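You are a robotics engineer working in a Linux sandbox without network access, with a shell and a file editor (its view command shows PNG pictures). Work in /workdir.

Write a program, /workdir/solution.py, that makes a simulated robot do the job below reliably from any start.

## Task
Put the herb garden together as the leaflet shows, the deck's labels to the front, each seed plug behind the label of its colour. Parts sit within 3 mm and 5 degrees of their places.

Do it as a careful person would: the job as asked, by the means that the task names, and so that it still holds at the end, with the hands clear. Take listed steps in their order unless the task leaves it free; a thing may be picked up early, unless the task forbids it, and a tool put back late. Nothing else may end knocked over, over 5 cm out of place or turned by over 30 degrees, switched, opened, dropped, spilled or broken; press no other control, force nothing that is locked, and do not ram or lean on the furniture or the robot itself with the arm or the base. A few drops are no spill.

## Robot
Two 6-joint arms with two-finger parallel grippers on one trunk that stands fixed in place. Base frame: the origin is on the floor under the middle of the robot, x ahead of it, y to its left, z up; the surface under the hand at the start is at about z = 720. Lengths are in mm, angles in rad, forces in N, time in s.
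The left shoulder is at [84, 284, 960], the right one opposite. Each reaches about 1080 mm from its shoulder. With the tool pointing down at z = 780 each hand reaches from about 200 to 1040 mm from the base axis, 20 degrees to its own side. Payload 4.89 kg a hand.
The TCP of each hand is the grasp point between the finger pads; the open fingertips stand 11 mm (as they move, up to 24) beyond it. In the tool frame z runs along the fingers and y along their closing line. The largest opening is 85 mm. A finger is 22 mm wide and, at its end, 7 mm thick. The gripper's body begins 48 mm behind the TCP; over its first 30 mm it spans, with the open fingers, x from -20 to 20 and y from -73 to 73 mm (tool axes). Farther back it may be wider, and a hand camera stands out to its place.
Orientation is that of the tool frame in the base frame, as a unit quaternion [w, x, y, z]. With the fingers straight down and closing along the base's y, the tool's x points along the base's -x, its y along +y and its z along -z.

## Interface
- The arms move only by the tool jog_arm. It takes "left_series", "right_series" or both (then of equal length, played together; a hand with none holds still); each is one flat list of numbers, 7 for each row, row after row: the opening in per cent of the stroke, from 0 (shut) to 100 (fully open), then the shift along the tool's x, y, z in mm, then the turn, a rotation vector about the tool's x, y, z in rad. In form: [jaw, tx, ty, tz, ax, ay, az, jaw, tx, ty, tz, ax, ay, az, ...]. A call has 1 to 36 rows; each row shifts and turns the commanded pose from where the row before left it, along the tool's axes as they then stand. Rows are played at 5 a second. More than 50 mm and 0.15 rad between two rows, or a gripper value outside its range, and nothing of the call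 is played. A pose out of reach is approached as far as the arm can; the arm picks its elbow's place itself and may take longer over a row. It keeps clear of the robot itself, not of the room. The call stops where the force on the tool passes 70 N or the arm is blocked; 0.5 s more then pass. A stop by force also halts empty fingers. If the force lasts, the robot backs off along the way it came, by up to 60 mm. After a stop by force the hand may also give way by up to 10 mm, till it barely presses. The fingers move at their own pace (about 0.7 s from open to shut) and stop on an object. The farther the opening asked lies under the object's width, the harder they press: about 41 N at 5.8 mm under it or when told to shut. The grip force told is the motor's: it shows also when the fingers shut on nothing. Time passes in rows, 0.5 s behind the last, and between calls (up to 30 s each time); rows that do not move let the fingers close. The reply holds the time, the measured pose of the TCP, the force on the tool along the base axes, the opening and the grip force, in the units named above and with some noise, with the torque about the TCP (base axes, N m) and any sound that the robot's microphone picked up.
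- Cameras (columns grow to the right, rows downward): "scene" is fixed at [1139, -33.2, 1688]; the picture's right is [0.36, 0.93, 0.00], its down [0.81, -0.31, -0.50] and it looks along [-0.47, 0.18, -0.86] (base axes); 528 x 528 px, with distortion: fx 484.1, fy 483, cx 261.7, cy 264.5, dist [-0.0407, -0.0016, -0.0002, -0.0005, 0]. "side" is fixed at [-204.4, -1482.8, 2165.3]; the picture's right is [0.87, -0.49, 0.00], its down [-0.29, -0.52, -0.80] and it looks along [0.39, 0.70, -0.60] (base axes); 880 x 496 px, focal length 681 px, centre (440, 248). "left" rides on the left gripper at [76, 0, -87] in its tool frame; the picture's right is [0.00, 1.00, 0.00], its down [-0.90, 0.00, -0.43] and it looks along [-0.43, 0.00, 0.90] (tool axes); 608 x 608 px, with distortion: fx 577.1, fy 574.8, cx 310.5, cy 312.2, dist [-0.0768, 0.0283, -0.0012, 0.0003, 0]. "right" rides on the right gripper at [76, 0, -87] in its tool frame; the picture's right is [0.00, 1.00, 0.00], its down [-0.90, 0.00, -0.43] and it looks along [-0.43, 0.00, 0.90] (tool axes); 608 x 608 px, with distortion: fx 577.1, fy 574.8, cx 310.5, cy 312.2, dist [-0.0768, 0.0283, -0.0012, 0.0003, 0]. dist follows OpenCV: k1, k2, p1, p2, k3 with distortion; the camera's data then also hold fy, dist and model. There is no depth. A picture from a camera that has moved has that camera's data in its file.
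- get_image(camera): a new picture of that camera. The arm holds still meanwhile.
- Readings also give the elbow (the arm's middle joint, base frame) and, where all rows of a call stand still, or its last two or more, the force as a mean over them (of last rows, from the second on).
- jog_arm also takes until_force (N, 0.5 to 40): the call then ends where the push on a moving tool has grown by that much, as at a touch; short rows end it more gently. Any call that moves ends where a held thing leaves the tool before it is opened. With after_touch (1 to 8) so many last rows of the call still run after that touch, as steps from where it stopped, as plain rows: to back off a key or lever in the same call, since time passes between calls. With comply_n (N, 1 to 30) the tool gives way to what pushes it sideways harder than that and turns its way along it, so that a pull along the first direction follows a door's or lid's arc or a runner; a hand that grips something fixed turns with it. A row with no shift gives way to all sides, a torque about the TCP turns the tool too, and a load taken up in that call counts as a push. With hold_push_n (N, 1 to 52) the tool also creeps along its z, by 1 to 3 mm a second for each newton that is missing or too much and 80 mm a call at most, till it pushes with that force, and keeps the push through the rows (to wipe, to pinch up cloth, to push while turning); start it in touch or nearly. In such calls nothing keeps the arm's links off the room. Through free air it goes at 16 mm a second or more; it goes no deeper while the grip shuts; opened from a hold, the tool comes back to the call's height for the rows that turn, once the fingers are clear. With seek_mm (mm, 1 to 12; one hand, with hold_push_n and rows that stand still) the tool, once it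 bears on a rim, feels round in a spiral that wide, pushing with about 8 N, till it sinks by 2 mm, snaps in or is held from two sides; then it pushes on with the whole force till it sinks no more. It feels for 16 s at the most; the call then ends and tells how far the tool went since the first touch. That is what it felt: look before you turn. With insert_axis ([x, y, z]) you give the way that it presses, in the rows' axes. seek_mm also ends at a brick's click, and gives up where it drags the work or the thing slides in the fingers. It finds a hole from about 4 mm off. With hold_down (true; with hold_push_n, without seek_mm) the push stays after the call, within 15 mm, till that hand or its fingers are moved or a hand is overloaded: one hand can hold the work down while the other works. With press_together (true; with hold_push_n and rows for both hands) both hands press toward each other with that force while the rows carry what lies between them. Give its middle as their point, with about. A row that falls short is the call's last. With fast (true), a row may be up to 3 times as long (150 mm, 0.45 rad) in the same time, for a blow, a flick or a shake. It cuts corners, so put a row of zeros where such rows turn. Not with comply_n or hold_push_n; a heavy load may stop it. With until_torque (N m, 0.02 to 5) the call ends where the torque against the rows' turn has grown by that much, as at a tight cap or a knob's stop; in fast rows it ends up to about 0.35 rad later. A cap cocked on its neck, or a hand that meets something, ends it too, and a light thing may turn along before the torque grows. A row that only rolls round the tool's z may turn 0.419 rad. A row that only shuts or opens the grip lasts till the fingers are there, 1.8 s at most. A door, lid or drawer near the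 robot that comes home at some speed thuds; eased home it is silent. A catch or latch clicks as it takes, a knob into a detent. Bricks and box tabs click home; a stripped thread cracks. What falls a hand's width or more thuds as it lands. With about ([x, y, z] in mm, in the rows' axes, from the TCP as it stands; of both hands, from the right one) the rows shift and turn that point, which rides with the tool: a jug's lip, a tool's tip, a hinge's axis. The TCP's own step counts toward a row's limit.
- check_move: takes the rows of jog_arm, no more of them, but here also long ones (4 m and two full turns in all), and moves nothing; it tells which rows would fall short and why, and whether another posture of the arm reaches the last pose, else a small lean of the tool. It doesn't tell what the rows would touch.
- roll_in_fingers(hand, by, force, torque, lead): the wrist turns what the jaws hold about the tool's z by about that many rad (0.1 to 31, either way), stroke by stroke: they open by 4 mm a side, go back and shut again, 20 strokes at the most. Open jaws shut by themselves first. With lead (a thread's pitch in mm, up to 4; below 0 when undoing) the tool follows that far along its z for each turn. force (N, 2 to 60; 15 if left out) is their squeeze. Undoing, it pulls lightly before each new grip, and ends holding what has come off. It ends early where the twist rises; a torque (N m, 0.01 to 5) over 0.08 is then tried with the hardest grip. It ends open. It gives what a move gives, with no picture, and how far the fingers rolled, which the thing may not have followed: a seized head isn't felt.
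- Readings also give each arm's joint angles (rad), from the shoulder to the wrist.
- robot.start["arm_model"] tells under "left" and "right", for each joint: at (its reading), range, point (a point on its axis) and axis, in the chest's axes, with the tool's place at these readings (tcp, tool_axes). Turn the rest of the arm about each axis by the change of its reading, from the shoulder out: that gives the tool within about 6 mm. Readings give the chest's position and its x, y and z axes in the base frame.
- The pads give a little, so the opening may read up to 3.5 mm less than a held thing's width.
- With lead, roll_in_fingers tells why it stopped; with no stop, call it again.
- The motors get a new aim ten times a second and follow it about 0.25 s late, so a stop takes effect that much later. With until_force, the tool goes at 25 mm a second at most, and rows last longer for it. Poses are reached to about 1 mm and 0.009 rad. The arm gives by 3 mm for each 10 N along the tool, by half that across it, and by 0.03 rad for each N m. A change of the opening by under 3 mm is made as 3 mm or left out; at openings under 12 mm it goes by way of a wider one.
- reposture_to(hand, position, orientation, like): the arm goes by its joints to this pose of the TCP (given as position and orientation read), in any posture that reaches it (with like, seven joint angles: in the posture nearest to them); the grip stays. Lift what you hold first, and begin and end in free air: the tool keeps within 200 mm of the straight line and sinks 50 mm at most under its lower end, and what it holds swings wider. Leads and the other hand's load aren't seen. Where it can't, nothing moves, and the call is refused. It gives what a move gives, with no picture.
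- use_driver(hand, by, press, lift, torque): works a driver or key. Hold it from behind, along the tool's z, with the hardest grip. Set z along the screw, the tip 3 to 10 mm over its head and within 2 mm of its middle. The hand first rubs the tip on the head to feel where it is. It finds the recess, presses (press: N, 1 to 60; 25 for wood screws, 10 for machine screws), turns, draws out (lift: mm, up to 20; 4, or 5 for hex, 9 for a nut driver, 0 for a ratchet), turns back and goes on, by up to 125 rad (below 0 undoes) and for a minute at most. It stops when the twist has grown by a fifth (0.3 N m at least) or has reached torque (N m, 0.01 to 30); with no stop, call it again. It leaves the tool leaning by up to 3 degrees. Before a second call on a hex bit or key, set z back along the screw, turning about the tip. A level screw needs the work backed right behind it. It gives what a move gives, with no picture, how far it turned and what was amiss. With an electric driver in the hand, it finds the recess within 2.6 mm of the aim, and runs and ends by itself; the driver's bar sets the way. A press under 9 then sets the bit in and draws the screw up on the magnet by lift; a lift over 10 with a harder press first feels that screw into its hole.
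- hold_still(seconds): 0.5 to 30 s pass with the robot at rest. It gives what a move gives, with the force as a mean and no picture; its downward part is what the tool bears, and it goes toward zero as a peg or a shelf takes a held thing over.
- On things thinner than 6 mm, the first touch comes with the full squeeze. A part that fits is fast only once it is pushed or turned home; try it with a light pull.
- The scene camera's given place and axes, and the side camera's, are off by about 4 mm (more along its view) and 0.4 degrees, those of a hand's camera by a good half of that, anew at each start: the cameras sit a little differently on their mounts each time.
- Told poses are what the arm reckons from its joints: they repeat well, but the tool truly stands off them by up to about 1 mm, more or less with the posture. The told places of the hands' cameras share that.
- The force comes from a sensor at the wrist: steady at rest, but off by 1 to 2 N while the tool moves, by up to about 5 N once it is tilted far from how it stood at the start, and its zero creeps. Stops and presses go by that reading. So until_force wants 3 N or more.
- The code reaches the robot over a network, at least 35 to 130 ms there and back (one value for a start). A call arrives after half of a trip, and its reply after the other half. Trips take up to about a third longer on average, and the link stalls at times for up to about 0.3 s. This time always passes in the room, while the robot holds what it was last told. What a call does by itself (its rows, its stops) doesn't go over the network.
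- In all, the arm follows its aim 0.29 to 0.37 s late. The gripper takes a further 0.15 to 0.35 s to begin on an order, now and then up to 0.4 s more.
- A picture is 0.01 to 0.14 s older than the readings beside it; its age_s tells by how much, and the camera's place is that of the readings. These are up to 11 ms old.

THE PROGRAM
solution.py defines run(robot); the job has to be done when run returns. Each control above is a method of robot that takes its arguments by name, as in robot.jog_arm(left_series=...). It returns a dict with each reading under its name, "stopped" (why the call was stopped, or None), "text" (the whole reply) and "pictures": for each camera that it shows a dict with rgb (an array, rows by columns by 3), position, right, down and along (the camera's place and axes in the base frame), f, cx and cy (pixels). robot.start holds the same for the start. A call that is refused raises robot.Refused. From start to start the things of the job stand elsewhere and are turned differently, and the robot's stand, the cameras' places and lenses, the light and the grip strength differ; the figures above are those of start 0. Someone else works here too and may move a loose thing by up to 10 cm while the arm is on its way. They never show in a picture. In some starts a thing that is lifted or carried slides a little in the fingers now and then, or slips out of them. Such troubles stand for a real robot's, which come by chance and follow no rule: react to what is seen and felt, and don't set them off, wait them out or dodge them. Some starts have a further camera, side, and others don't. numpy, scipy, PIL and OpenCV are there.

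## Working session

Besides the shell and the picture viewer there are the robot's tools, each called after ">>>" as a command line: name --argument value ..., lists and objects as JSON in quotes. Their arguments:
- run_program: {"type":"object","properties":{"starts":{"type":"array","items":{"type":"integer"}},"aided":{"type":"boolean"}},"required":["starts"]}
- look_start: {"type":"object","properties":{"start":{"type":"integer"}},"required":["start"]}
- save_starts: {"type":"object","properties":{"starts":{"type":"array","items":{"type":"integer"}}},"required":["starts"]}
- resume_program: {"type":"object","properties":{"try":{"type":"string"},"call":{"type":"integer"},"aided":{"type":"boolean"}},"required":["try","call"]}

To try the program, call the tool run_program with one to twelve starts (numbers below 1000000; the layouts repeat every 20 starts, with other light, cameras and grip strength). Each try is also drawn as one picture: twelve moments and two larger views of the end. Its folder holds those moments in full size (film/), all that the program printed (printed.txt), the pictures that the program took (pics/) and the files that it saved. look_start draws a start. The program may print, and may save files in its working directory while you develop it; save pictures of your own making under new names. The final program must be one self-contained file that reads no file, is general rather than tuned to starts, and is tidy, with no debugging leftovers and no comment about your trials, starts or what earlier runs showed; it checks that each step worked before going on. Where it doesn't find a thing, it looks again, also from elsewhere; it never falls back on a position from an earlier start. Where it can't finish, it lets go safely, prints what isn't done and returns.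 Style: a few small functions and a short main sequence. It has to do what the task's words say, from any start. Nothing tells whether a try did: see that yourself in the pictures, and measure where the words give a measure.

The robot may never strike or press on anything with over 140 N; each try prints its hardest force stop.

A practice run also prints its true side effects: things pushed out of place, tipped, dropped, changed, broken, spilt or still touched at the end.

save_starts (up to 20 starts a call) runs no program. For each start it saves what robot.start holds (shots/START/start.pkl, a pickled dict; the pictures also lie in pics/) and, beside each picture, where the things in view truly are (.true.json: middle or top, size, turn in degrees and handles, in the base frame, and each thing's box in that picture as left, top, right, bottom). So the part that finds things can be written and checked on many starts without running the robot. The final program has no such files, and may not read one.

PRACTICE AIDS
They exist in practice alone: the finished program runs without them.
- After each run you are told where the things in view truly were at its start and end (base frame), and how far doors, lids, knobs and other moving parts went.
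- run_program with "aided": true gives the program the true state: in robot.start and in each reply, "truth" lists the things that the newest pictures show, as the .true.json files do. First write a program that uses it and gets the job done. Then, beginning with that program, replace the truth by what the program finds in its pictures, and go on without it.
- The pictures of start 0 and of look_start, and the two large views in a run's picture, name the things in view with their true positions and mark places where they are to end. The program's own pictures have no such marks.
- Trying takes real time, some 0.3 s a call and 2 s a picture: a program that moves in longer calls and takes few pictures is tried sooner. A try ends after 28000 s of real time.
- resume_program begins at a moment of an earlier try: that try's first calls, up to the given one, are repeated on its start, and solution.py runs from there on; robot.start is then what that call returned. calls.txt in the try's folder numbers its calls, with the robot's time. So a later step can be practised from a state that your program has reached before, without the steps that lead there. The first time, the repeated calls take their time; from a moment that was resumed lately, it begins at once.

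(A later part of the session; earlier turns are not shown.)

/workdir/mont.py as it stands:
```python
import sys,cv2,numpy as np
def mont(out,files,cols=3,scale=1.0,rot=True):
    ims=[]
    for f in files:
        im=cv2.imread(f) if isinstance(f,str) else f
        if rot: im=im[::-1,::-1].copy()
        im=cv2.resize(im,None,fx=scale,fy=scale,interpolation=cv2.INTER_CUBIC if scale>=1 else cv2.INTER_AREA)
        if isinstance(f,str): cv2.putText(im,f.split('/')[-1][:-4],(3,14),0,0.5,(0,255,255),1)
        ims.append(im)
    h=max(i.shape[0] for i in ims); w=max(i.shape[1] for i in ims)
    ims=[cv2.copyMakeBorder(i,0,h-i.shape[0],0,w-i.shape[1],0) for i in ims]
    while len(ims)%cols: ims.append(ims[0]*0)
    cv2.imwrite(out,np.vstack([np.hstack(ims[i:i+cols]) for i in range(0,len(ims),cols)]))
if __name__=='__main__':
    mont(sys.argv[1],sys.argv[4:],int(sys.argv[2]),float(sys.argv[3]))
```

>>> run_program --starts '[212,213,214,215,216,217,218,219,220,221,222,223]'

```text
start 212: the program ran to its end; ended at 809 s after 467 calls; force stops 0; side effects: none; picture: runs/029_start212/film.png
truly, at the start (base frame, mm): herb garden tank middle [634.0, 130.0, 755.0], turned 107.0 degrees; planting deck middle [460.0, 597.0, 733.0], turned -174.0 degrees; net pot middle [346.0, 121.0, 745.0], turned 57.0 degrees; green seed plug middle [551.0, -103.0, 742.0], turned -103.0 degrees; grow dome middle [516.0, -221.0, 736.0], turned -97.0 degrees; net pot middle [318.0, 379.0, 745.0], turned 170.0 degrees; purple seed plug middle [622.0, -94.0, 742.0], turned 134.0 degrees; grow dome middle [674.0, -289.0, 736.0], turned -179.0 degrees; net pot middle [531.0, 366.0, 745.0], turned -13.0 degrees; yellow seed plug middle [376.0, -41.0, 742.0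], turned -91.0 degrees; grow dome middle [628.0, -159.0, 736.0], turned -133.0 degrees; net pot middle [560.0, 437.0, 745.0], turned -14.0 degrees; orange seed plug middle [440.0, -97.0, 742.0], turned 40.0 degrees; grow dome middle [298.0, -155.0, 736.0], turned 19.0 degrees; net pot middle [431.0, 362.0, 745.0], turned -145.0 degrees; blue seed plug middle [553.0, -150.0, 742.0], turned -88.0 degrees
truly, at the end (base frame, mm): herb garden tank middle [632.0, 131.0, 755.0], turned 107.0 degrees; planting deck middle [632.0, 132.0, 796.0], turned 107.0 degrees; net pot middle [667.0, 25.0, 778.0], turned 54.0 degrees; green seed plug middle [666.0, 26.0, 793.0], turned -66.0 degrees; grow dome middle [618.0, 186.0, 808.0], turned -121.0 degrees; net pot middle [601.0, 239.0, 778.0], turned 147.0 degrees; purple seed plug middle [650.0, 78.0, 793.0], turned 111.0 degrees; grow dome middle [601.0, 239.0, 808.0], turned 157.0 degrees; net pot middle [651.0, 78.0, 778.0], turned -36.0 degrees; yellow seed plug middle [634.0, 131.0, 793.0], turned -94.0 degrees; grow dome middle [667.0, 25.0, 808.0], turned -147.0 degrees; net pot middle [618.0, 186.0, 778.0], turned -38.0 degrees; orange seed plug middle [618.0, 187.0, 793.0], turned 27.0 degrees; grow dome middle [651.0, 78.0, 808.0], turned -15.0 degrees; net pot middle [634.0, 132.0, 778.0], turned -168.0 degrees; blue seed plug middle [602.0, 240.0, 793.0], turned -101.0 degrees
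The herb garden is put together.

start 213: the program ran to its end; ended at 801 s after 467 calls; force stops 0; side effects: none; picture: runs/029_start213/film.png
truly, at the start (base frame, mm): herb garden tank middle [535.0, 77.0, 755.0], turned -90.0 degrees; planting deck middle [566.0, 496.0, 733.0], turned -2.0 degrees; net pot middle [673.0, 158.0, 745.0], turned -32.0 degrees; green seed plug middle [397.0, -49.0, 742.0], turned 87.0 degrees; grow dome middle [454.0, -338.0, 736.0], turned 140.0 degrees; net pot middle [466.0, 385.0, 745.0], turned -154.0 degrees; purple seed plug middle [622.0, -156.0, 742.0], turned 33.0 degrees; grow dome middle [594.0, -403.0, 736.0], turned -120.0 degrees; net pot middle [371.0, 262.0, 745.0], turned 150.0 degrees; yellow seed plug middle [547.0, -148.0, 742.0], turned -61.0 degrees; grow dome middle [362.0, -205.0, 736.0], turned -123.0 degrees; net pot middle [442.0, 179.0, 745.0], turned -38.0 degrees; orange seed plug middle [470.0, -206.0, 742.0], turned -86.0 degrees; grow dome middle [436.0, -480.0, 736.0], turned -53.0 degrees; net pot middle [459.0, 611.0, 745.0], turned 57.0 degrees; blue seed plug middle [397.0, -113.0, 742.0], turned -66.0 degrees
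truly, at the end (base frame, mm): herb garden tank middle [536.0, 75.0, 755.0], turned -90.0 degrees; planting deck middle [536.0, 75.0, 796.0], turned -90.0 degrees; net pot middle [534.0, 131.0, 778.0], turned -72.0 degrees; green seed plug middle [533.0, 186.0, 793.0], turned 86.0 degrees; grow dome middle [534.0, 74.0, 808.0], turned 100.0 degrees; net pot middle [534.0, 18.0, 778.0], turned -114.0 degrees; purple seed plug middle [534.0, 131.0, 793.0], turned 34.0 degrees; grow dome middle [534.0, 18.0, 808.0], turned -160.0 degrees; net pot middle [534.0, 74.0, 778.0], turned 110.0 degrees; yellow seed plug middle [534.0, 75.0, 793.0], turned 9.0 degrees; grow dome middle [534.0, 131.0, 808.0], turned -83.0 degrees; net pot middle [533.0, 186.0, 778.0], turned -39.0 degrees; orange seed plug middle [533.0, 19.0, 793.0], turned -85.0 degrees; grow dome middle [534.0, -38.0, 808.0], turned -92.0 degrees; net pot middle [534.0, -38.0, 778.0], turned 17.0 degrees; blue seed plug middle [534.0, -37.0, 793.0], turned -66.0 degrees
The herb garden is put together.

start 214: the program ran to its end; ended at 867 s after 497 calls; force stops 0; side effects: none; picture: runs/029_start214/film.png
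truly, at the start (base frame, mm): herb garden tank middle [623.0, 153.0, 755.0], turned -92.0 degrees; planting deck middle [642.0, 611.0, 733.0], turned -162.0 degrees; net pot middle [734.0, 265.0, 745.0], turned -62.0 degrees; green seed plug middle [684.0, -88.0, 742.0], turned -57.0 degrees; grow dome middle [748.0, -387.0, 736.0], turned -135.0 degrees; net pot middle [465.0, 332.0, 745.0], turned -153.0 degrees; purple seed plug middle [783.0, -60.0, 742.0], turned -163.0 degrees; grow dome middle [771.0, -171.0, 736.0], turned 54.0 degrees; net pot middle [544.0, 478.0, 745.0], turned -54.0 degrees; yellow seed plug middle [435.0, -118.0, 742.0], turned -93.0 degrees; grow dome middle [374.0, -16.0, 736.0], turned 79.0 degrees; net pot middle [374.0, 301.0, 745.0], turned 179.0 degrees; orange seed plug middle [574.0, -94.0, 742.0], turned -98.0 degrees; grow dome middle [640.0, -221.0, 736.0], turned -40.0 degrees; net pot middle [745.0, 151.0, 745.0], turned 40.0 degrees; blue seed plug middle [630.0, -85.0, 742.0], turned -73.0 degrees
truly, at the end (base frame, mm): herb garden tank middle [625.0, 151.0, 755.0], turned -92.0 degrees; planting deck middle [625.0, 151.0, 796.0], turned -92.0 degrees; net pot middle [625.0, 206.0, 778.0], turned -24.0 degrees; green seed plug middle [627.0, 264.0, 793.0], turned -49.0 degrees; grow dome middle [619.0, 39.0, 808.0], turned -177.0 degrees; net pot middle [627.0, 264.0, 778.0], turned -156.0 degrees; purple seed plug middle [624.0, 207.0, 793.0], turned -166.0 degrees; grow dome middle [620.0, 94.0, 808.0], turned 11.0 degrees; net pot middle [618.0, 39.0, 778.0], turned -96.0 degrees; yellow seed plug middle [623.0, 151.0, 793.0], turned -96.0 degrees; grow dome middle [625.0, 206.0, 808.0], turned 35.0 degrees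; net pot middle [621.0, 95.0, 778.0], turned -144.0 degrees; orange seed plug middle [620.0, 95.0, 793.0], turned -101.0 degrees; grow dome middle [623.0, 151.0, 808.0], turned -82.0 degrees; net pot middle [623.0, 151.0, 778.0], turned -1.0 degrees; blue seed plug middle [618.0, 39.0, 793.0], turned -125.0 degrees
Trouble: the orange plug is no longer where it was
The herb garden is put together.

start 215: the program ran to its end; ended at 818 s after 464 calls; force stops 0; side effects: none; picture: runs/029_start215/film.png
truly, at the start (base frame, mm): herb garden tank middle [535.0, 77.0, 755.0], turned -90.0 degrees; planting deck middle [488.0, 530.0, 733.0], turned -10.0 degrees; net pot middle [329.0, 237.0, 745.0], turned 14.0 degrees; green seed plug middle [438.0, 0.0, 742.0], turned -15.0 degrees; grow dome middle [575.0, -224.0, 736.0], turned 18.0 degrees; net pot middle [407.0, 315.0, 745.0], turned -119.0 degrees; purple seed plug middle [637.0, -168.0, 742.0], turned -159.0 degrees; grow dome middle [495.0, -333.0, 736.0], turned -10.0 degrees; net pot middle [480.0, 390.0, 745.0], turned 118.0 degrees; yellow seed plug middle [433.0, -228.0, 742.0], turned -99.0 degrees; grow dome middle [677.0, -68.0, 736.0], turned 104.0 degrees; net pot middle [397.0, 412.0, 745.0], turned -101.0 degrees; orange seed plug middle [477.0, -143.0, 742.0], turned 84.0 degrees; grow dome middle [393.0, -318.0, 736.0], turned -65.0 degrees; net pot middle [654.0, 237.0, 745.0], turned -172.0 degrees; blue seed plug middle [520.0, -195.0, 742.0], turned -97.0 degrees
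truly, at the end (base frame, mm): herb garden tank middle [535.0, 76.0, 755.0], turned -90.0 degrees; planting deck middle [536.0, 76.0, 796.0], turned -90.0 degrees; net pot middle [534.0, 188.0, 778.0], turned 15.0 degrees; green seed plug middle [534.0, 188.0, 793.0], turned -15.0 degrees; grow dome middle [535.0, 131.0, 808.0], turned -22.0 degrees; net pot middle [533.0, 76.0, 778.0], turned -159.0 degrees; purple seed plug middle [534.0, 132.0, 793.0], turned -159.0 degrees; grow dome middle [534.0, 20.0, 808.0], turned 22.0 degrees; net pot middle [534.0, 20.0, 778.0], turned 79.0 degrees; yellow seed plug middle [532.0, 76.0, 793.0], turned -100.0 degrees; grow dome middle [534.0, 189.0, 808.0], turned 145.0 degrees; net pot middle [533.0, -37.0, 778.0], turned -142.0 degrees; orange seed plug middle [533.0, 20.0, 793.0], turned 54.0 degrees; grow dome middle [533.0, -37.0, 808.0], turned -106.0 degrees; net pot middle [534.0, 132.0, 778.0], turned 148.0 degrees; blue seed plug middle [533.0, -36.0, 793.0], turned -97.0 degrees
The herb garden is put together.

start 216: the program ran to its end; ended at 876 s after 509 calls; force stops 0; side effects: none; picture: runs/029_start216/film.png
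truly, at the start (base frame, mm): herb garden tank middle [585.0, 59.0, 755.0], turned -90.0 degrees; planting deck middle [623.0, 447.0, 733.0], turned 1.0 degrees; net pot middle [390.0, 47.0, 745.0], turned 29.0 degrees; green seed plug middle [578.0, -190.0, 742.0], turned 17.0 degrees; grow dome middle [388.0, -96.0, 736.0], turned 165.0 degrees; net pot middle [327.0, 258.0, 745.0], turned 166.0 degrees; purple seed plug middle [643.0, -187.0, 742.0], turned -63.0 degrees; grow dome middle [296.0, -119.0, 736.0], turned 144.0 degrees; net pot middle [308.0, 70.0, 745.0], turned -52.0 degrees; yellow seed plug middle [449.0, -253.0, 742.0], turned -140.0 degrees; grow dome middle [592.0, -351.0, 736.0], turned 3.0 degrees; net pot middle [567.0, 546.0, 745.0], turned -164.0 degrees; orange seed plug middle [421.0, -171.0, 742.0], turned -85.0 degrees; grow dome middle [326.0, -220.0, 736.0], turned -75.0 degrees; net pot middle [715.0, 24.0, 745.0], turned 105.0 degrees; blue seed plug middle [680.0, -286.0, 742.0], turned -99.0 degrees
truly, at the end (base frame, mm): herb garden tank middle [587.0, 57.0, 755.0], turned -90.0 degrees; planting deck middle [587.0, 57.0, 796.0], turned -90.0 degrees; net pot middle [586.0, 169.0, 778.0], turned 29.0 degrees; green seed plug middle [585.0, 169.0, 793.0], turned 16.0 degrees; grow dome middle [586.0, 169.0, 808.0], turned -165.0 degrees; net pot middle [585.0, -55.0, 778.0], turned 135.0 degrees; purple seed plug middle [585.0, 113.0, 793.0], turned -63.0 degrees; grow dome middle [585.0, 112.0, 808.0], turned 104.0 degrees; net pot middle [585.0, 57.0, 778.0], turned -91.0 degrees; yellow seed plug middle [585.0, 57.0, 793.0], turned -139.0 degrees; grow dome middle [585.0, 0.0, 808.0], turned -37.0 degrees; net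 pot middle [585.0, 1.0, 778.0], turned 145.0 degrees; orange seed plug middle [585.0, 0.0, 793.0], turned -86.0 degrees; grow dome middle [585.0, 56.0, 808.0], turned -115.0 degrees; net pot middle [585.0, 112.0, 778.0], turned 65.0 degrees; blue seed plug middle [585.0, -54.0, 793.0], turned -99.0 degrees
Trouble: the pot is no longer where it was
The herb garden is put together.

start 217: the program ran to its end; ended at 791 s after 474 calls; force stops 0; side effects: none; picture: runs/029_start217/film.png
truly, at the start (base frame, mm): herb garden tank middle [698.0, 8.0, 755.0], turned -88.0 degrees; planting deck middle [599.0, 437.0, 733.0], turned 177.0 degrees; net pot middle [461.0, 212.0, 745.0], turned -118.0 degrees; green seed plug middle [653.0, -216.0, 742.0], turned -159.0 degrees; grow dome middle [809.0, -215.0, 736.0], turned -161.0 degrees; net pot middle [840.0, 92.0, 745.0], turned -73.0 degrees; purple seed plug middle [748.0, -259.0, 742.0], turned -59.0 degrees; grow dome middle [770.0, -335.0, 736.0], turned -106.0 degrees; net pot middle [795.0, 351.0, 745.0], turned 69.0 degrees; yellow seed plug middle [461.0, -200.0, 742.0], turned -125.0 degrees; grow dome middle [779.0, -518.0, 736.0], turned -94.0 degrees; net pot middle [680.0, 299.0, 745.0], turned -16.0 degrees; orange seed plug middle [587.0, -290.0, 742.0], turned -108.0 degrees; grow dome middle [471.0, -342.0, 736.0], turned 77.0 degrees; net pot middle [817.0, -53.0, 745.0], turned 39.0 degrees; blue seed plug middle [676.0, -353.0, 742.0], turned -94.0 degrees
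truly, at the end (base frame, mm): herb garden tank middle [699.0, 7.0, 755.0], turned -88.0 degrees; planting deck middle [700.0, 7.0, 796.0], turned -88.0 degrees; net pot middle [693.0, 119.0, 778.0], turned -115.0 degrees; green seed plug middle [693.0, 118.0, 793.0], turned 173.0 degrees; grow dome middle [694.0, 119.0, 808.0], turned -129.0 degrees; net pot middle [695.0, 62.0, 778.0], turned -111.0 degrees; purple seed plug middle [695.0, 62.0, 793.0], turned -56.0 degrees; grow dome middle [696.0, 62.0, 808.0], turned -144.0 degrees; net pot middle [700.0, -49.0, 778.0], turned 62.0 degrees; yellow seed plug middle [696.0, 6.0, 793.0], turned -122.0 degrees; grow dome middle [703.0, -105.0, 808.0], turned -52.0 degrees; net pot middle [697.0, 6.0, 778.0], turned -53.0 degrees; orange seed plug middle [700.0, -49.0, 793.0], turned -105.0 degrees; grow dome middle [698.0, 6.0, 808.0], turned 39.0 degrees; net pot middle [703.0, -105.0, 778.0], turned 81.0 degrees; blue seed plug middle [702.0, -104.0, 793.0], turned -92.0 degrees
The herb garden is put together.

start 218: the program ran to its end; ended at 792 s after 477 calls; force stops 0; side effects: none; picture: runs/029_start218/film.png
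truly, at the start (base frame, mm): herb garden tank middle [677.0, 121.0, 755.0], turned -91.0 degrees; planting deck middle [700.0, 539.0, 733.0], turned 0.0 degrees; net pot middle [460.0, 159.0, 745.0], turned -101.0 degrees; green seed plug middle [644.0, -98.0, 742.0], turned -83.0 degrees; grow dome middle [823.0, -142.0, 736.0], turned -70.0 degrees; net pot middle [521.0, 357.0, 745.0], turned -95.0 degrees; purple seed plug middle [723.0, -143.0, 742.0], turned -93.0 degrees; grow dome middle [488.0, -74.0, 736.0], turned 138.0 degrees; net pot middle [669.0, 632.0, 745.0], turned -5.0 degrees; yellow seed plug middle [612.0, -157.0, 742.0], turned -87.0 degrees; grow dome middle [816.0, -34.0, 736.0], turned 161.0 degrees; net pot middle [815.0, 227.0, 745.0], turned 126.0 degrees; orange seed plug middle [476.0, -1.0, 742.0], turned 16.0 degrees; grow dome middle [453.0, -149.0, 736.0], turned -144.0 degrees; net pot middle [601.0, 415.0, 745.0], turned 118.0 degrees; blue seed plug middle [750.0, -194.0, 742.0], turned -113.0 degrees
truly, at the end (base frame, mm): herb garden tank middle [678.0, 120.0, 755.0], turned -91.0 degrees; planting deck middle [678.0, 119.0, 796.0], turned -91.0 degrees; net pot middle [677.0, 231.0, 778.0], turned -104.0 degrees; green seed plug middle [677.0, 232.0, 793.0], turned -144.0 degrees; grow dome middle [674.0, 7.0, 808.0], turned -112.0 degrees; net pot middle [675.0, 119.0, 778.0], turned -137.0 degrees; purple seed plug middle [677.0, 176.0, 793.0], turned -84.0 degrees; grow dome middle [678.0, 231.0, 808.0], turned 166.0 degrees; net pot middle [674.0, 7.0, 778.0], turned -47.0 degrees; yellow seed plug middle [675.0, 120.0, 793.0], turned -87.0 degrees; grow dome middle [675.0, 119.0, 808.0], turned 121.0 degrees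; net pot middle [677.0, 175.0, 778.0], turned 85.0 degrees; orange seed plug middle [674.0, 64.0, 793.0], turned 15.0 degrees; grow dome middle [675.0, 63.0, 808.0], turned 176.0 degrees; net pot middle [675.0, 64.0, 778.0], turned 77.0 degrees; blue seed plug middle [673.0, 8.0, 793.0], turned -104.0 degrees
The herb garden is put together.

start 219: the program ran to its end; ended at 803 s after 463 calls; force stops 0; side effects: none; picture: runs/029_start219/film.png
truly, at the start (base frame, mm): herb garden tank middle [691.0, 125.0, 755.0], turned -87.0 degrees; planting deck middle [578.0, 569.0, 733.0], turned -7.0 degrees; net pot middle [635.0, 458.0, 745.0], turned -99.0 degrees; green seed plug middle [698.0, -99.0, 742.0], turned -99.0 degrees; grow dome middle [787.0, -302.0, 736.0], turned 77.0 degrees; net pot middle [744.0, 367.0, 745.0], turned 164.0 degrees; purple seed plug middle [805.0, -10.0, 742.0], turned -29.0 degrees; grow dome middle [595.0, -234.0, 736.0], turned 166.0 degrees; net pot middle [544.0, 441.0, 745.0], turned -24.0 degrees; yellow seed plug middle [469.0, -63.0, 742.0], turned -97.0 degrees; grow dome middle [516.0, -291.0, 736.0], turned 126.0 degrees; net pot middle [663.0, 364.0, 745.0], turned -110.0 degrees; orange seed plug middle [596.0, -90.0, 742.0], turned -64.0 degrees; grow dome middle [652.0, -417.0, 736.0], turned 39.0 degrees; net pot middle [821.0, 112.0, 745.0], turned 123.0 degrees; blue seed plug middle [570.0, -157.0, 742.0], turned -60.0 degrees
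truly, at the end (base frame, mm): herb garden tank middle [693.0, 124.0, 755.0], turned -87.0 degrees; planting deck middle [694.0, 124.0, 796.0], turned -87.0 degrees; net pot middle [692.0, 123.0, 778.0], turned -56.0 degrees; green seed plug middle [686.0, 236.0, 793.0], turned -26.0 degrees; grow dome middle [695.0, 67.0, 808.0], turned 39.0 degrees; net pot middle [689.0, 179.0, 778.0], turned 127.0 degrees; purple seed plug middle [689.0, 180.0, 793.0], turned -37.0 degrees; grow dome middle [687.0, 236.0, 808.0], turned -161.0 degrees; net pot middle [695.0, 67.0, 778.0], turned -61.0 degrees; yellow seed plug middle [691.0, 123.0, 793.0], turned -105.0 degrees; grow dome middle [689.0, 179.0, 808.0], turned 90.0 degrees; net pot middle [686.0, 236.0, 778.0], turned -107.0 degrees; orange seed plug middle [694.0, 67.0, 793.0], turned -70.0 degrees; grow dome middle [698.0, 12.0, 808.0], turned 2.0 degrees; net pot middle [697.0, 11.0, 778.0], turned 86.0 degrees; blue seed plug middle [697.0, 11.0, 793.0], turned -66.0 degrees
The herb garden is put together.

start 220: the program ran to its end; ended at 818 s after 482 calls; force stops 0; side effects: none; picture: runs/029_start220/film.png
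truly, at the start (base frame, mm): herb garden tank middle [677.0, 182.0, 755.0], turned -92.0 degrees; planting deck middle [700.0, 589.0, 733.0], turned 0.0 degrees; net pot middle [786.0, 108.0, 745.0], turned -152.0 degrees; green seed plug middle [676.0, -46.0, 742.0], turned -15.0 degrees; grow dome middle [489.0, -106.0, 736.0], turned 158.0 degrees; net pot middle [431.0, 213.0, 745.0], turned -80.0 degrees; purple seed plug middle [839.0, -57.0, 742.0], turned 26.0 degrees; grow dome middle [683.0, -200.0, 736.0], turned -106.0 degrees; net pot middle [828.0, 350.0, 745.0], turned 173.0 degrees; yellow seed plug middle [558.0, -111.0, 742.0], turned 51.0 degrees; grow dome middle [596.0, -249.0, 736.0], turned -147.0 degrees; net pot middle [532.0, 701.0, 745.0], turned -141.0 degrees; orange seed plug middle [550.0, -6.0, 742.0], turned -52.0 degrees; grow dome middle [798.0, -178.0, 736.0], turned 93.0 degrees; net pot middle [797.0, 248.0, 745.0], turned -80.0 degrees; blue seed plug middle [791.0, -109.0, 742.0], turned 38.0 degrees
truly, at the end (base frame, mm): herb garden tank middle [679.0, 180.0, 755.0], turned -93.0 degrees; planting deck middle [680.0, 180.0, 796.0], turned -93.0 degrees; net pot middle [678.0, 179.0, 778.0], turned 165.0 degrees; green seed plug middle [683.0, 292.0, 793.0], turned 53.0 degrees; grow dome middle [684.0, 292.0, 808.0], turned 126.0 degrees; net pot middle [683.0, 292.0, 778.0], turned -82.0 degrees; purple seed plug middle [680.0, 235.0, 793.0], turned 23.0 degrees; grow dome middle [678.0, 179.0, 808.0], turned -149.0 degrees; net pot middle [673.0, 68.0, 778.0], turned 120.0 degrees; yellow seed plug middle [677.0, 179.0, 793.0], turned 48.0 degrees; grow dome middle [675.0, 123.0, 808.0], turned 170.0 degrees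; net pot middle [675.0, 124.0, 778.0], turned -103.0 degrees; orange seed plug middle [674.0, 124.0, 793.0], turned -54.0 degrees; grow dome middle [673.0, 68.0, 808.0], turned 131.0 degrees; net pot middle [681.0, 235.0, 778.0], turned -123.0 degrees; blue seed plug middle [672.0, 68.0, 793.0], turned 45.0 degrees
The herb garden is put together.

start 221: the program ran to its end; ended at 865 s after 497 calls; force stops 0; side effects: none; picture: runs/029_start221/film.png
truly, at the start (base frame, mm): herb garden tank middle [648.0, 156.0, 755.0], turned -92.0 degrees; planting deck middle [649.0, 549.0, 733.0], turned -3.0 degrees; net pot middle [403.0, 336.0, 745.0], turned -108.0 degrees; green seed plug middle [766.0, -22.0, 742.0], turned -43.0 degrees; grow dome middle [395.0, -344.0, 736.0], turned -74.0 degrees; net pot middle [554.0, 443.0, 745.0], turned -32.0 degrees; purple seed plug middle [637.0, -102.0, 742.0], turned -114.0 degrees; grow dome middle [699.0, -182.0, 736.0], turned -117.0 degrees; net pot middle [640.0, 432.0, 745.0], turned 41.0 degrees; yellow seed plug middle [412.0, -110.0, 742.0], turned -114.0 degrees; grow dome middle [370.0, -21.0, 736.0], turned -90.0 degrees; net pot middle [451.0, 111.0, 745.0], turned 72.0 degrees; orange seed plug middle [473.0, -42.0, 742.0], turned -84.0 degrees; grow dome middle [517.0, -219.0, 736.0], turned -80.0 degrees; net pot middle [751.0, 159.0, 745.0], turned 39.0 degrees; blue seed plug middle [576.0, -196.0, 742.0], turned -119.0 degrees
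truly, at the end (base frame, mm): herb garden tank middle [649.0, 154.0, 755.0], turned -92.0 degrees; planting deck middle [649.0, 154.0, 796.0], turned -92.0 degrees; net pot middle [643.0, 41.0, 778.0], turned -149.0 degrees; green seed plug middle [651.0, 265.0, 793.0], turned -46.0 degrees; grow dome middle [648.0, 153.0, 808.0], turned -117.0 degrees; net pot middle [644.0, 98.0, 778.0], turned -76.0 degrees; purple seed plug middle [650.0, 209.0, 793.0], turned -117.0 degrees; grow dome middle [645.0, 97.0, 808.0], turned -159.0 degrees; net pot middle [647.0, 154.0, 778.0], turned 0.0 degrees; yellow seed plug middle [647.0, 154.0, 793.0], turned -117.0 degrees; grow dome middle [650.0, 209.0, 808.0], turned -132.0 degrees; net pot middle [651.0, 266.0, 778.0], turned 70.0 degrees; orange seed plug middle [644.0, 98.0, 793.0], turned -86.0 degrees; grow dome middle [644.0, 41.0, 808.0], turned -121.0 degrees; net pot middle [650.0, 209.0, 778.0], turned -3.0 degrees; blue seed plug middle [642.0, 41.0, 793.0], turned -121.0 degrees
The herb garden is put together.

start 222: the program ran to its end; ended at 811 s after 467 calls; force stops 0; side effects: none; picture: runs/029_start222/film.png
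truly, at the start (base frame, mm): herb garden tank middle [491.0, -29.0, 755.0], turned -92.0 degrees; planting deck middle [519.0, 434.0, 733.0], turned 171.0 degrees; net pot middle [402.0, 201.0, 745.0], turned -126.0 degrees; green seed plug middle [398.0, -118.0, 742.0], turned -99.0 degrees; grow dome middle [326.0, -318.0, 736.0], turned -119.0 degrees; net pot middle [613.0, -44.0, 745.0], turned -58.0 degrees; purple seed plug middle [542.0, -282.0, 742.0], turned -6.0 degrees; grow dome middle [618.0, -446.0, 736.0], turned 109.0 degrees; net pot middle [385.0, 283.0, 745.0], turned 103.0 degrees; yellow seed plug middle [484.0, -343.0, 742.0], turned -93.0 degrees; grow dome middle [426.0, -382.0, 736.0], turned 48.0 degrees; net pot middle [475.0, 213.0, 745.0], turned 31.0 degrees; orange seed plug middle [429.0, -246.0, 742.0], turned -9.0 degrees; grow dome middle [460.0, -561.0, 736.0], turned -5.0 degrees; net pot middle [560.0, 248.0, 745.0], turned 58.0 degrees; blue seed plug middle [455.0, -294.0, 742.0], turned 106.0 degrees
truly, at the end (base frame, mm): herb garden tank middle [493.0, -31.0, 755.0], turned -92.0 degrees; planting deck middle [493.0, -31.0, 796.0], turned -92.0 degrees; net pot middle [496.0, 81.0, 778.0], turned -129.0 degrees; green seed plug middle [495.0, 81.0, 793.0], turned -91.0 degrees; grow dome middle [487.0, -143.0, 808.0], turned -162.0 degrees; net pot middle [486.0, -143.0, 778.0], turned -100.0 degrees; purple seed plug middle [493.0, 24.0, 793.0], turned 2.0 degrees; grow dome middle [492.0, -31.0, 808.0], turned 65.0 degrees; net pot middle [488.0, -87.0, 778.0], turned 62.0 degrees; yellow seed plug middle [491.0, -30.0, 793.0], turned -85.0 degrees; grow dome middle [494.0, 25.0, 808.0], turned 85.0 degrees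; net pot middle [493.0, 25.0, 778.0], turned 69.0 degrees; orange seed plug middle [488.0, -87.0, 793.0], turned -80.0 degrees; grow dome middle [489.0, -86.0, 808.0], turned 33.0 degrees; net pot middle [491.0, -31.0, 778.0], turned 15.0 degrees; blue seed plug middle [487.0, -143.0, 793.0], turned 114.0 degrees
The herb garden is put together.

start 223: the program ran to its end; ended at 1048 s after 564 calls; force stops 0; side effects: none; picture: runs/029_start223/film.png
truly, at the start (base frame, mm): herb garden tank middle [704.0, -26.0, 755.0], turned -87.0 degrees; planting deck middle [629.0, 436.0, 733.0], turned 7.0 degrees; net pot middle [613.0, 294.0, 745.0], turned -8.0 degrees; green seed plug middle [740.0, -265.0, 742.0], turned -88.0 degrees; grow dome middle [696.0, -409.0, 736.0], turned -45.0 degrees; net pot middle [842.0, 141.0, 745.0], turned 3.0 degrees; purple seed plug middle [814.0, -260.0, 742.0], turned -68.0 degrees; grow dome middle [614.0, -432.0, 736.0], turned 168.0 degrees; net pot middle [488.0, 36.0, 745.0], turned -91.0 degrees; yellow seed plug middle [492.0, -237.0, 742.0], turned -108.0 degrees; grow dome middle [469.0, -490.0, 736.0], turned 10.0 degrees; net pot middle [498.0, 191.0, 745.0], turned 81.0 degrees; orange seed plug middle [505.0, -156.0, 742.0], turned -64.0 degrees; grow dome middle [497.0, -321.0, 736.0], turned -135.0 degrees; net pot middle [637.0, 202.0, 745.0], turned -52.0 degrees; blue seed plug middle [564.0, -334.0, 742.0], turned -70.0 degrees
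truly, at the end (base frame, mm): herb garden tank middle [706.0, -28.0, 755.0], turned -87.0 degrees; planting deck middle [706.0, -28.0, 796.0], turned -87.0 degrees; net pot middle [710.0, -141.0, 778.0], turned -45.0 degrees; green seed plug middle [698.0, 82.0, 793.0], turned -124.0 degrees; grow dome middle [704.0, -29.0, 808.0], turned -82.0 degrees; net pot middle [704.0, -29.0, 778.0], turned -34.0 degrees; purple seed plug middle [701.0, 28.0, 793.0], turned -66.0 degrees; grow dome middle [708.0, -84.0, 808.0], turned 130.0 degrees; net pot middle [698.0, 83.0, 778.0], turned -88.0 degrees; yellow seed plug middle [704.0, -28.0, 793.0], turned -95.0 degrees; grow dome middle [710.0, -141.0, 808.0], turned -27.0 degrees; net pot middle [707.0, -84.0, 778.0], turned 43.0 degrees; orange seed plug middle [707.0, -84.0, 793.0], turned -61.0 degrees; grow dome middle [702.0, 28.0, 808.0], turned -172.0 degrees; net pot middle [702.0, 28.0, 778.0], turned -89.0 degrees; blue seed plug middle [709.0, -140.0, 793.0], turned -67.0 degrees
Trouble: the deck has slid in the fingers and needs a new grip
Trouble: the pot is no longer where it was
The herb garden is put together.
```

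```bash
cd /workdir && python3 ends.py 029 && cat ends.py && ls runs/029_start212
```

```text
(400, 640, 3)
import sys,glob,cv2
from mont import mont
ims=[]
for d in sorted(glob.glob(f'runs/{sys.argv[1]}_*')):
    f=sorted(glob.glob(d+'/pics/*.png'),key=lambda f:int(f.split('/')[-1].split('_')[0]))[-1]
    im=cv2.imread(f)[::-1,::-1][130:560].copy(); cv2.putText(im,d[5:],(3,14),0,0.5,(0,255,255),1); ims.append(im)
mont('v/a.png',ims,3,1,rot=False)
ims=[]
for d in sorted(glob.glob(f'runs/{sys.argv[1]}_*')):
    im=cv2.imread(sorted(glob.glob(d+'/film/*.png'))[-1]); cv2.putText(im,d[5:],(3,14),0,0.5,(0,255,255),1); ims.append(im)
print(im.shape); mont('v/b.png',ims,4,.9,rot=False)
calls.txt
film
film.png
pics
printed.txt
solution.py
```

View /workdir/v/a.png

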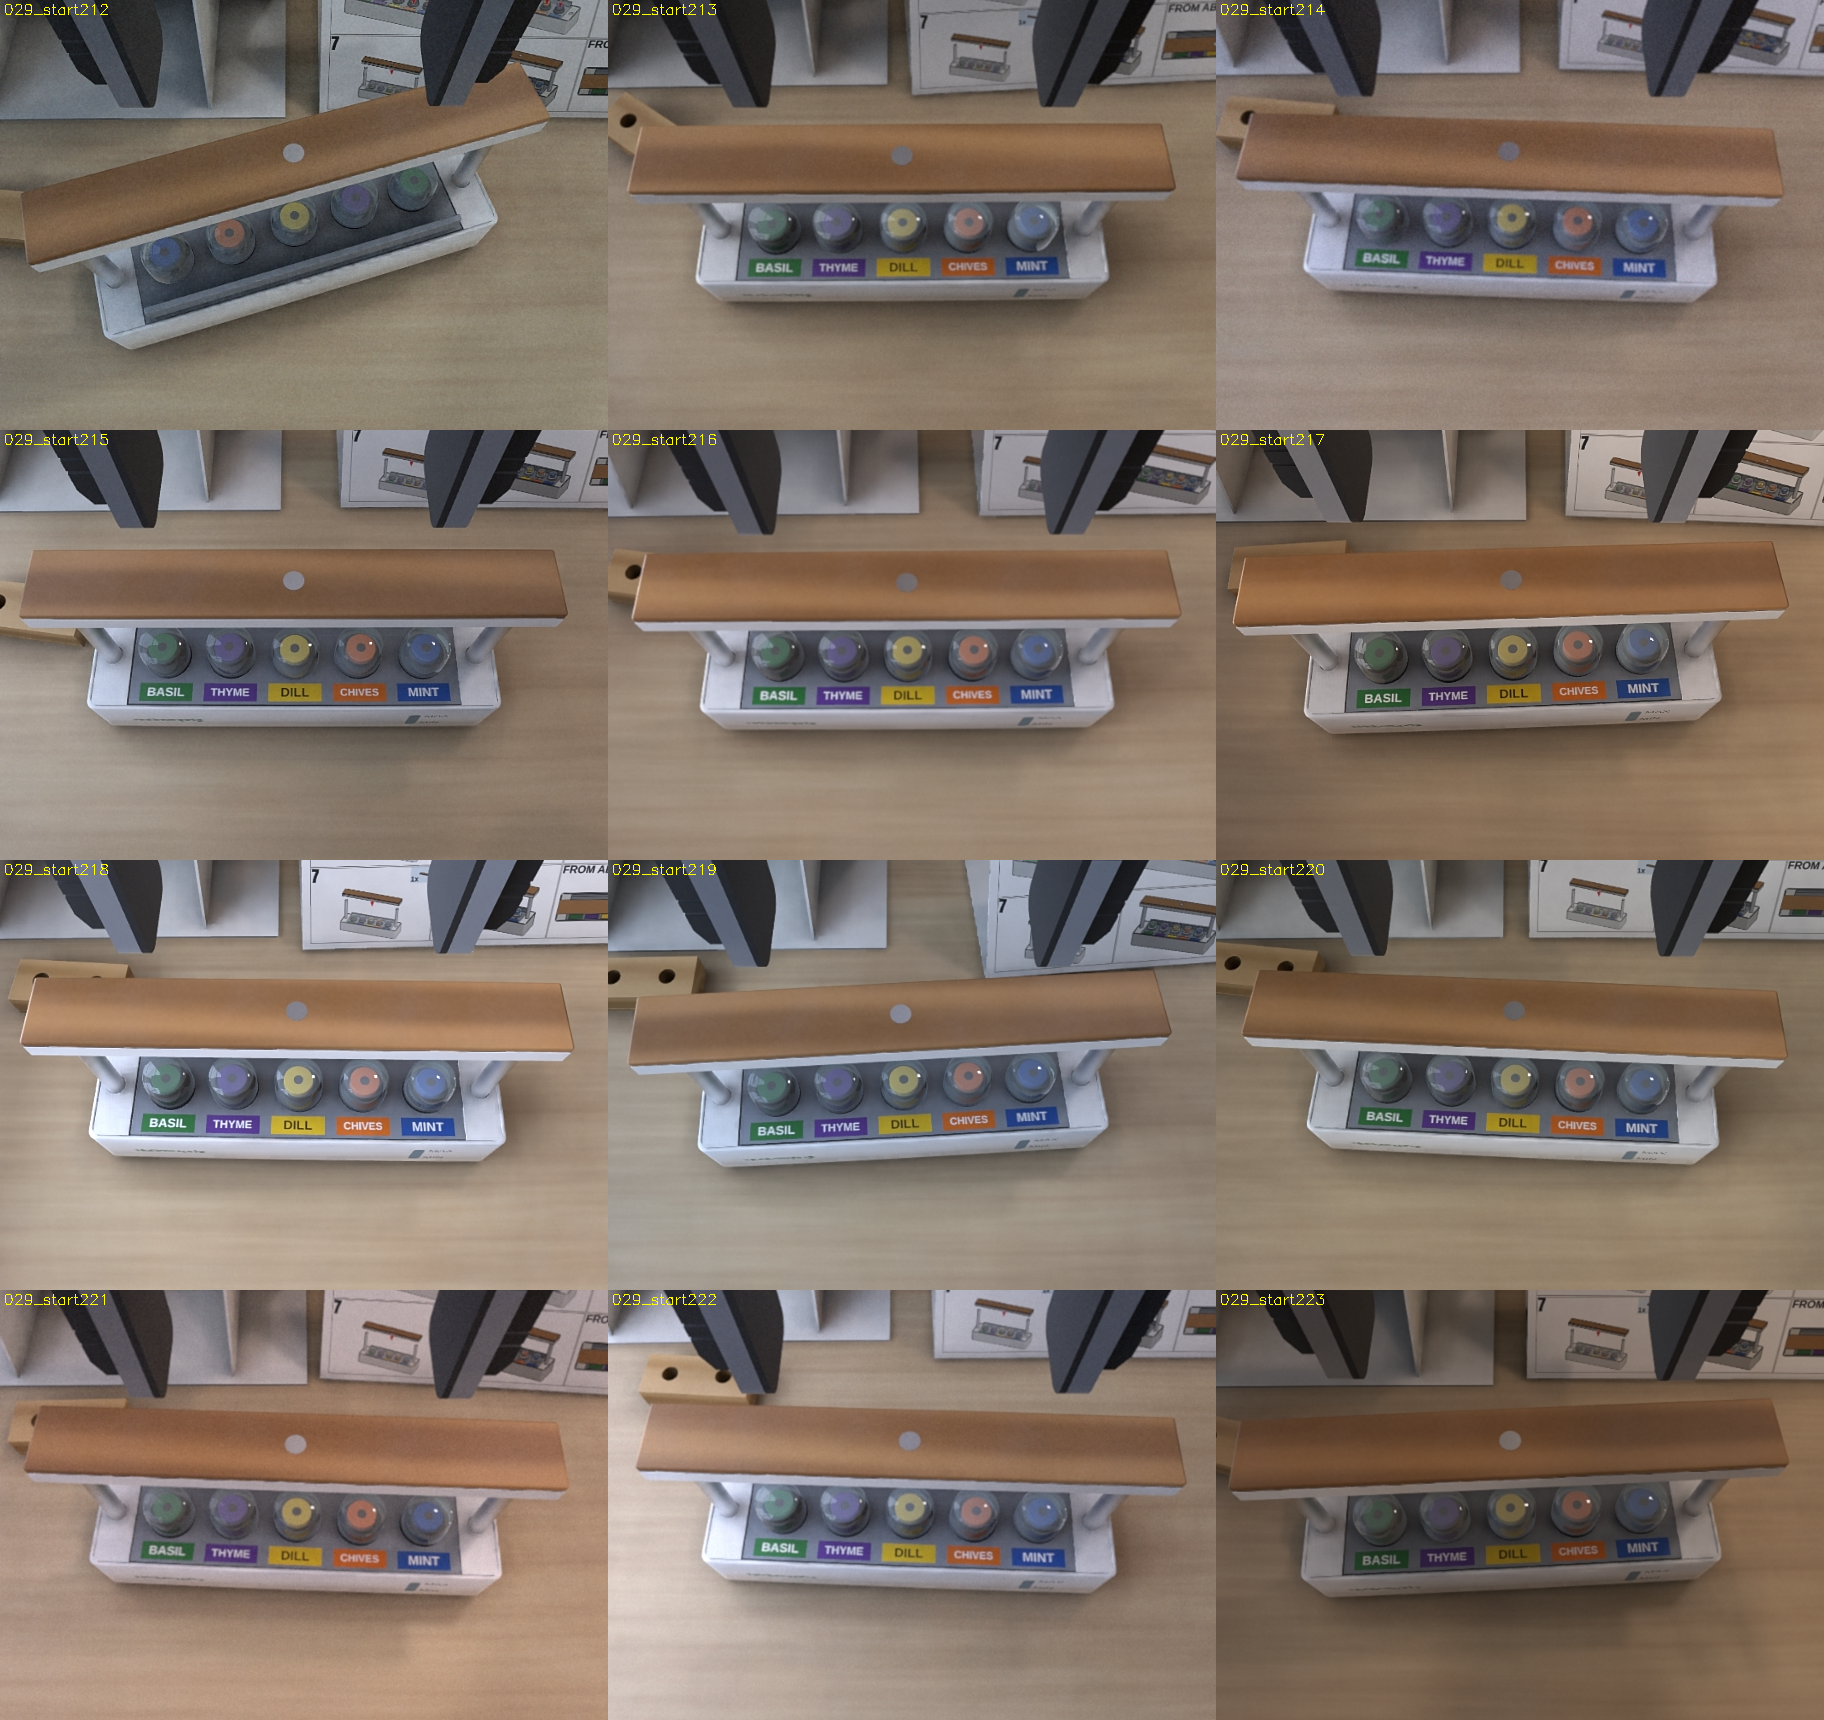

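```bash
cd /workdir && ls x*.py && grep -n "hold_push_n\|until_force=[123][0-9]" x*.py | cut -c1-220; ls runs | sed 's/_start.*//' | uniq -c | tr '\n' ' '; tail -n 22 runs/029_start215/calls.txt | cut -c1-200
```

```text
x1.py
x2.py
x3.py
x4.py
x5.py
x6.py
x7.py
x8.py
xlib.py
x2.py:12:        s = h.move(P(*a), step=1.5, until_force=15); log(a, bool(s), rel(), h.force, h.torque)
x2.py:14:    s = h.move(still=5, hold_push_n=10); log(' push', s, rel(), h.force, h.torque)
xlib.py:26:    s = h.move(still=5, hold_push_n=10); log(' push', s, rel(), h.force, h.torque); h.look()
      1 002       1 003       1 004      10 005       1 006       1 007       1 008       1 009       1 010       1 011       1 012       1 013       1 014       1 015       4 016       8 017       2 018       8 019      11 020       1 021      12 022      12 023       1 024       1 025      12 026      12 027      12 028      12 029 443 780.2 s jog_arm
444 782.0 s jog_arm
445 782.1 s get_image
446 783.9 s jog_arm
447 785.9 s jog_arm
448 786.0 s get_image
449 792.0 s jog_arm
450 792.1 s get_image
451 795.0 s jog_arm
452 795.1 s get_image
453 797.2 s jog_arm
454 799.2 s jog_arm
455 799.3 s get_image
456 800.8 s jog_arm
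457 802.1 s jog_arm
458 805.0 s jog_arm
459 806.8 s jog_arm
460 808.5 s jog_arm
461 812.5 s jog_arm
462 812.6 s get_image
463 816.2 s jog_arm
464 817.9 s jog_arm
```

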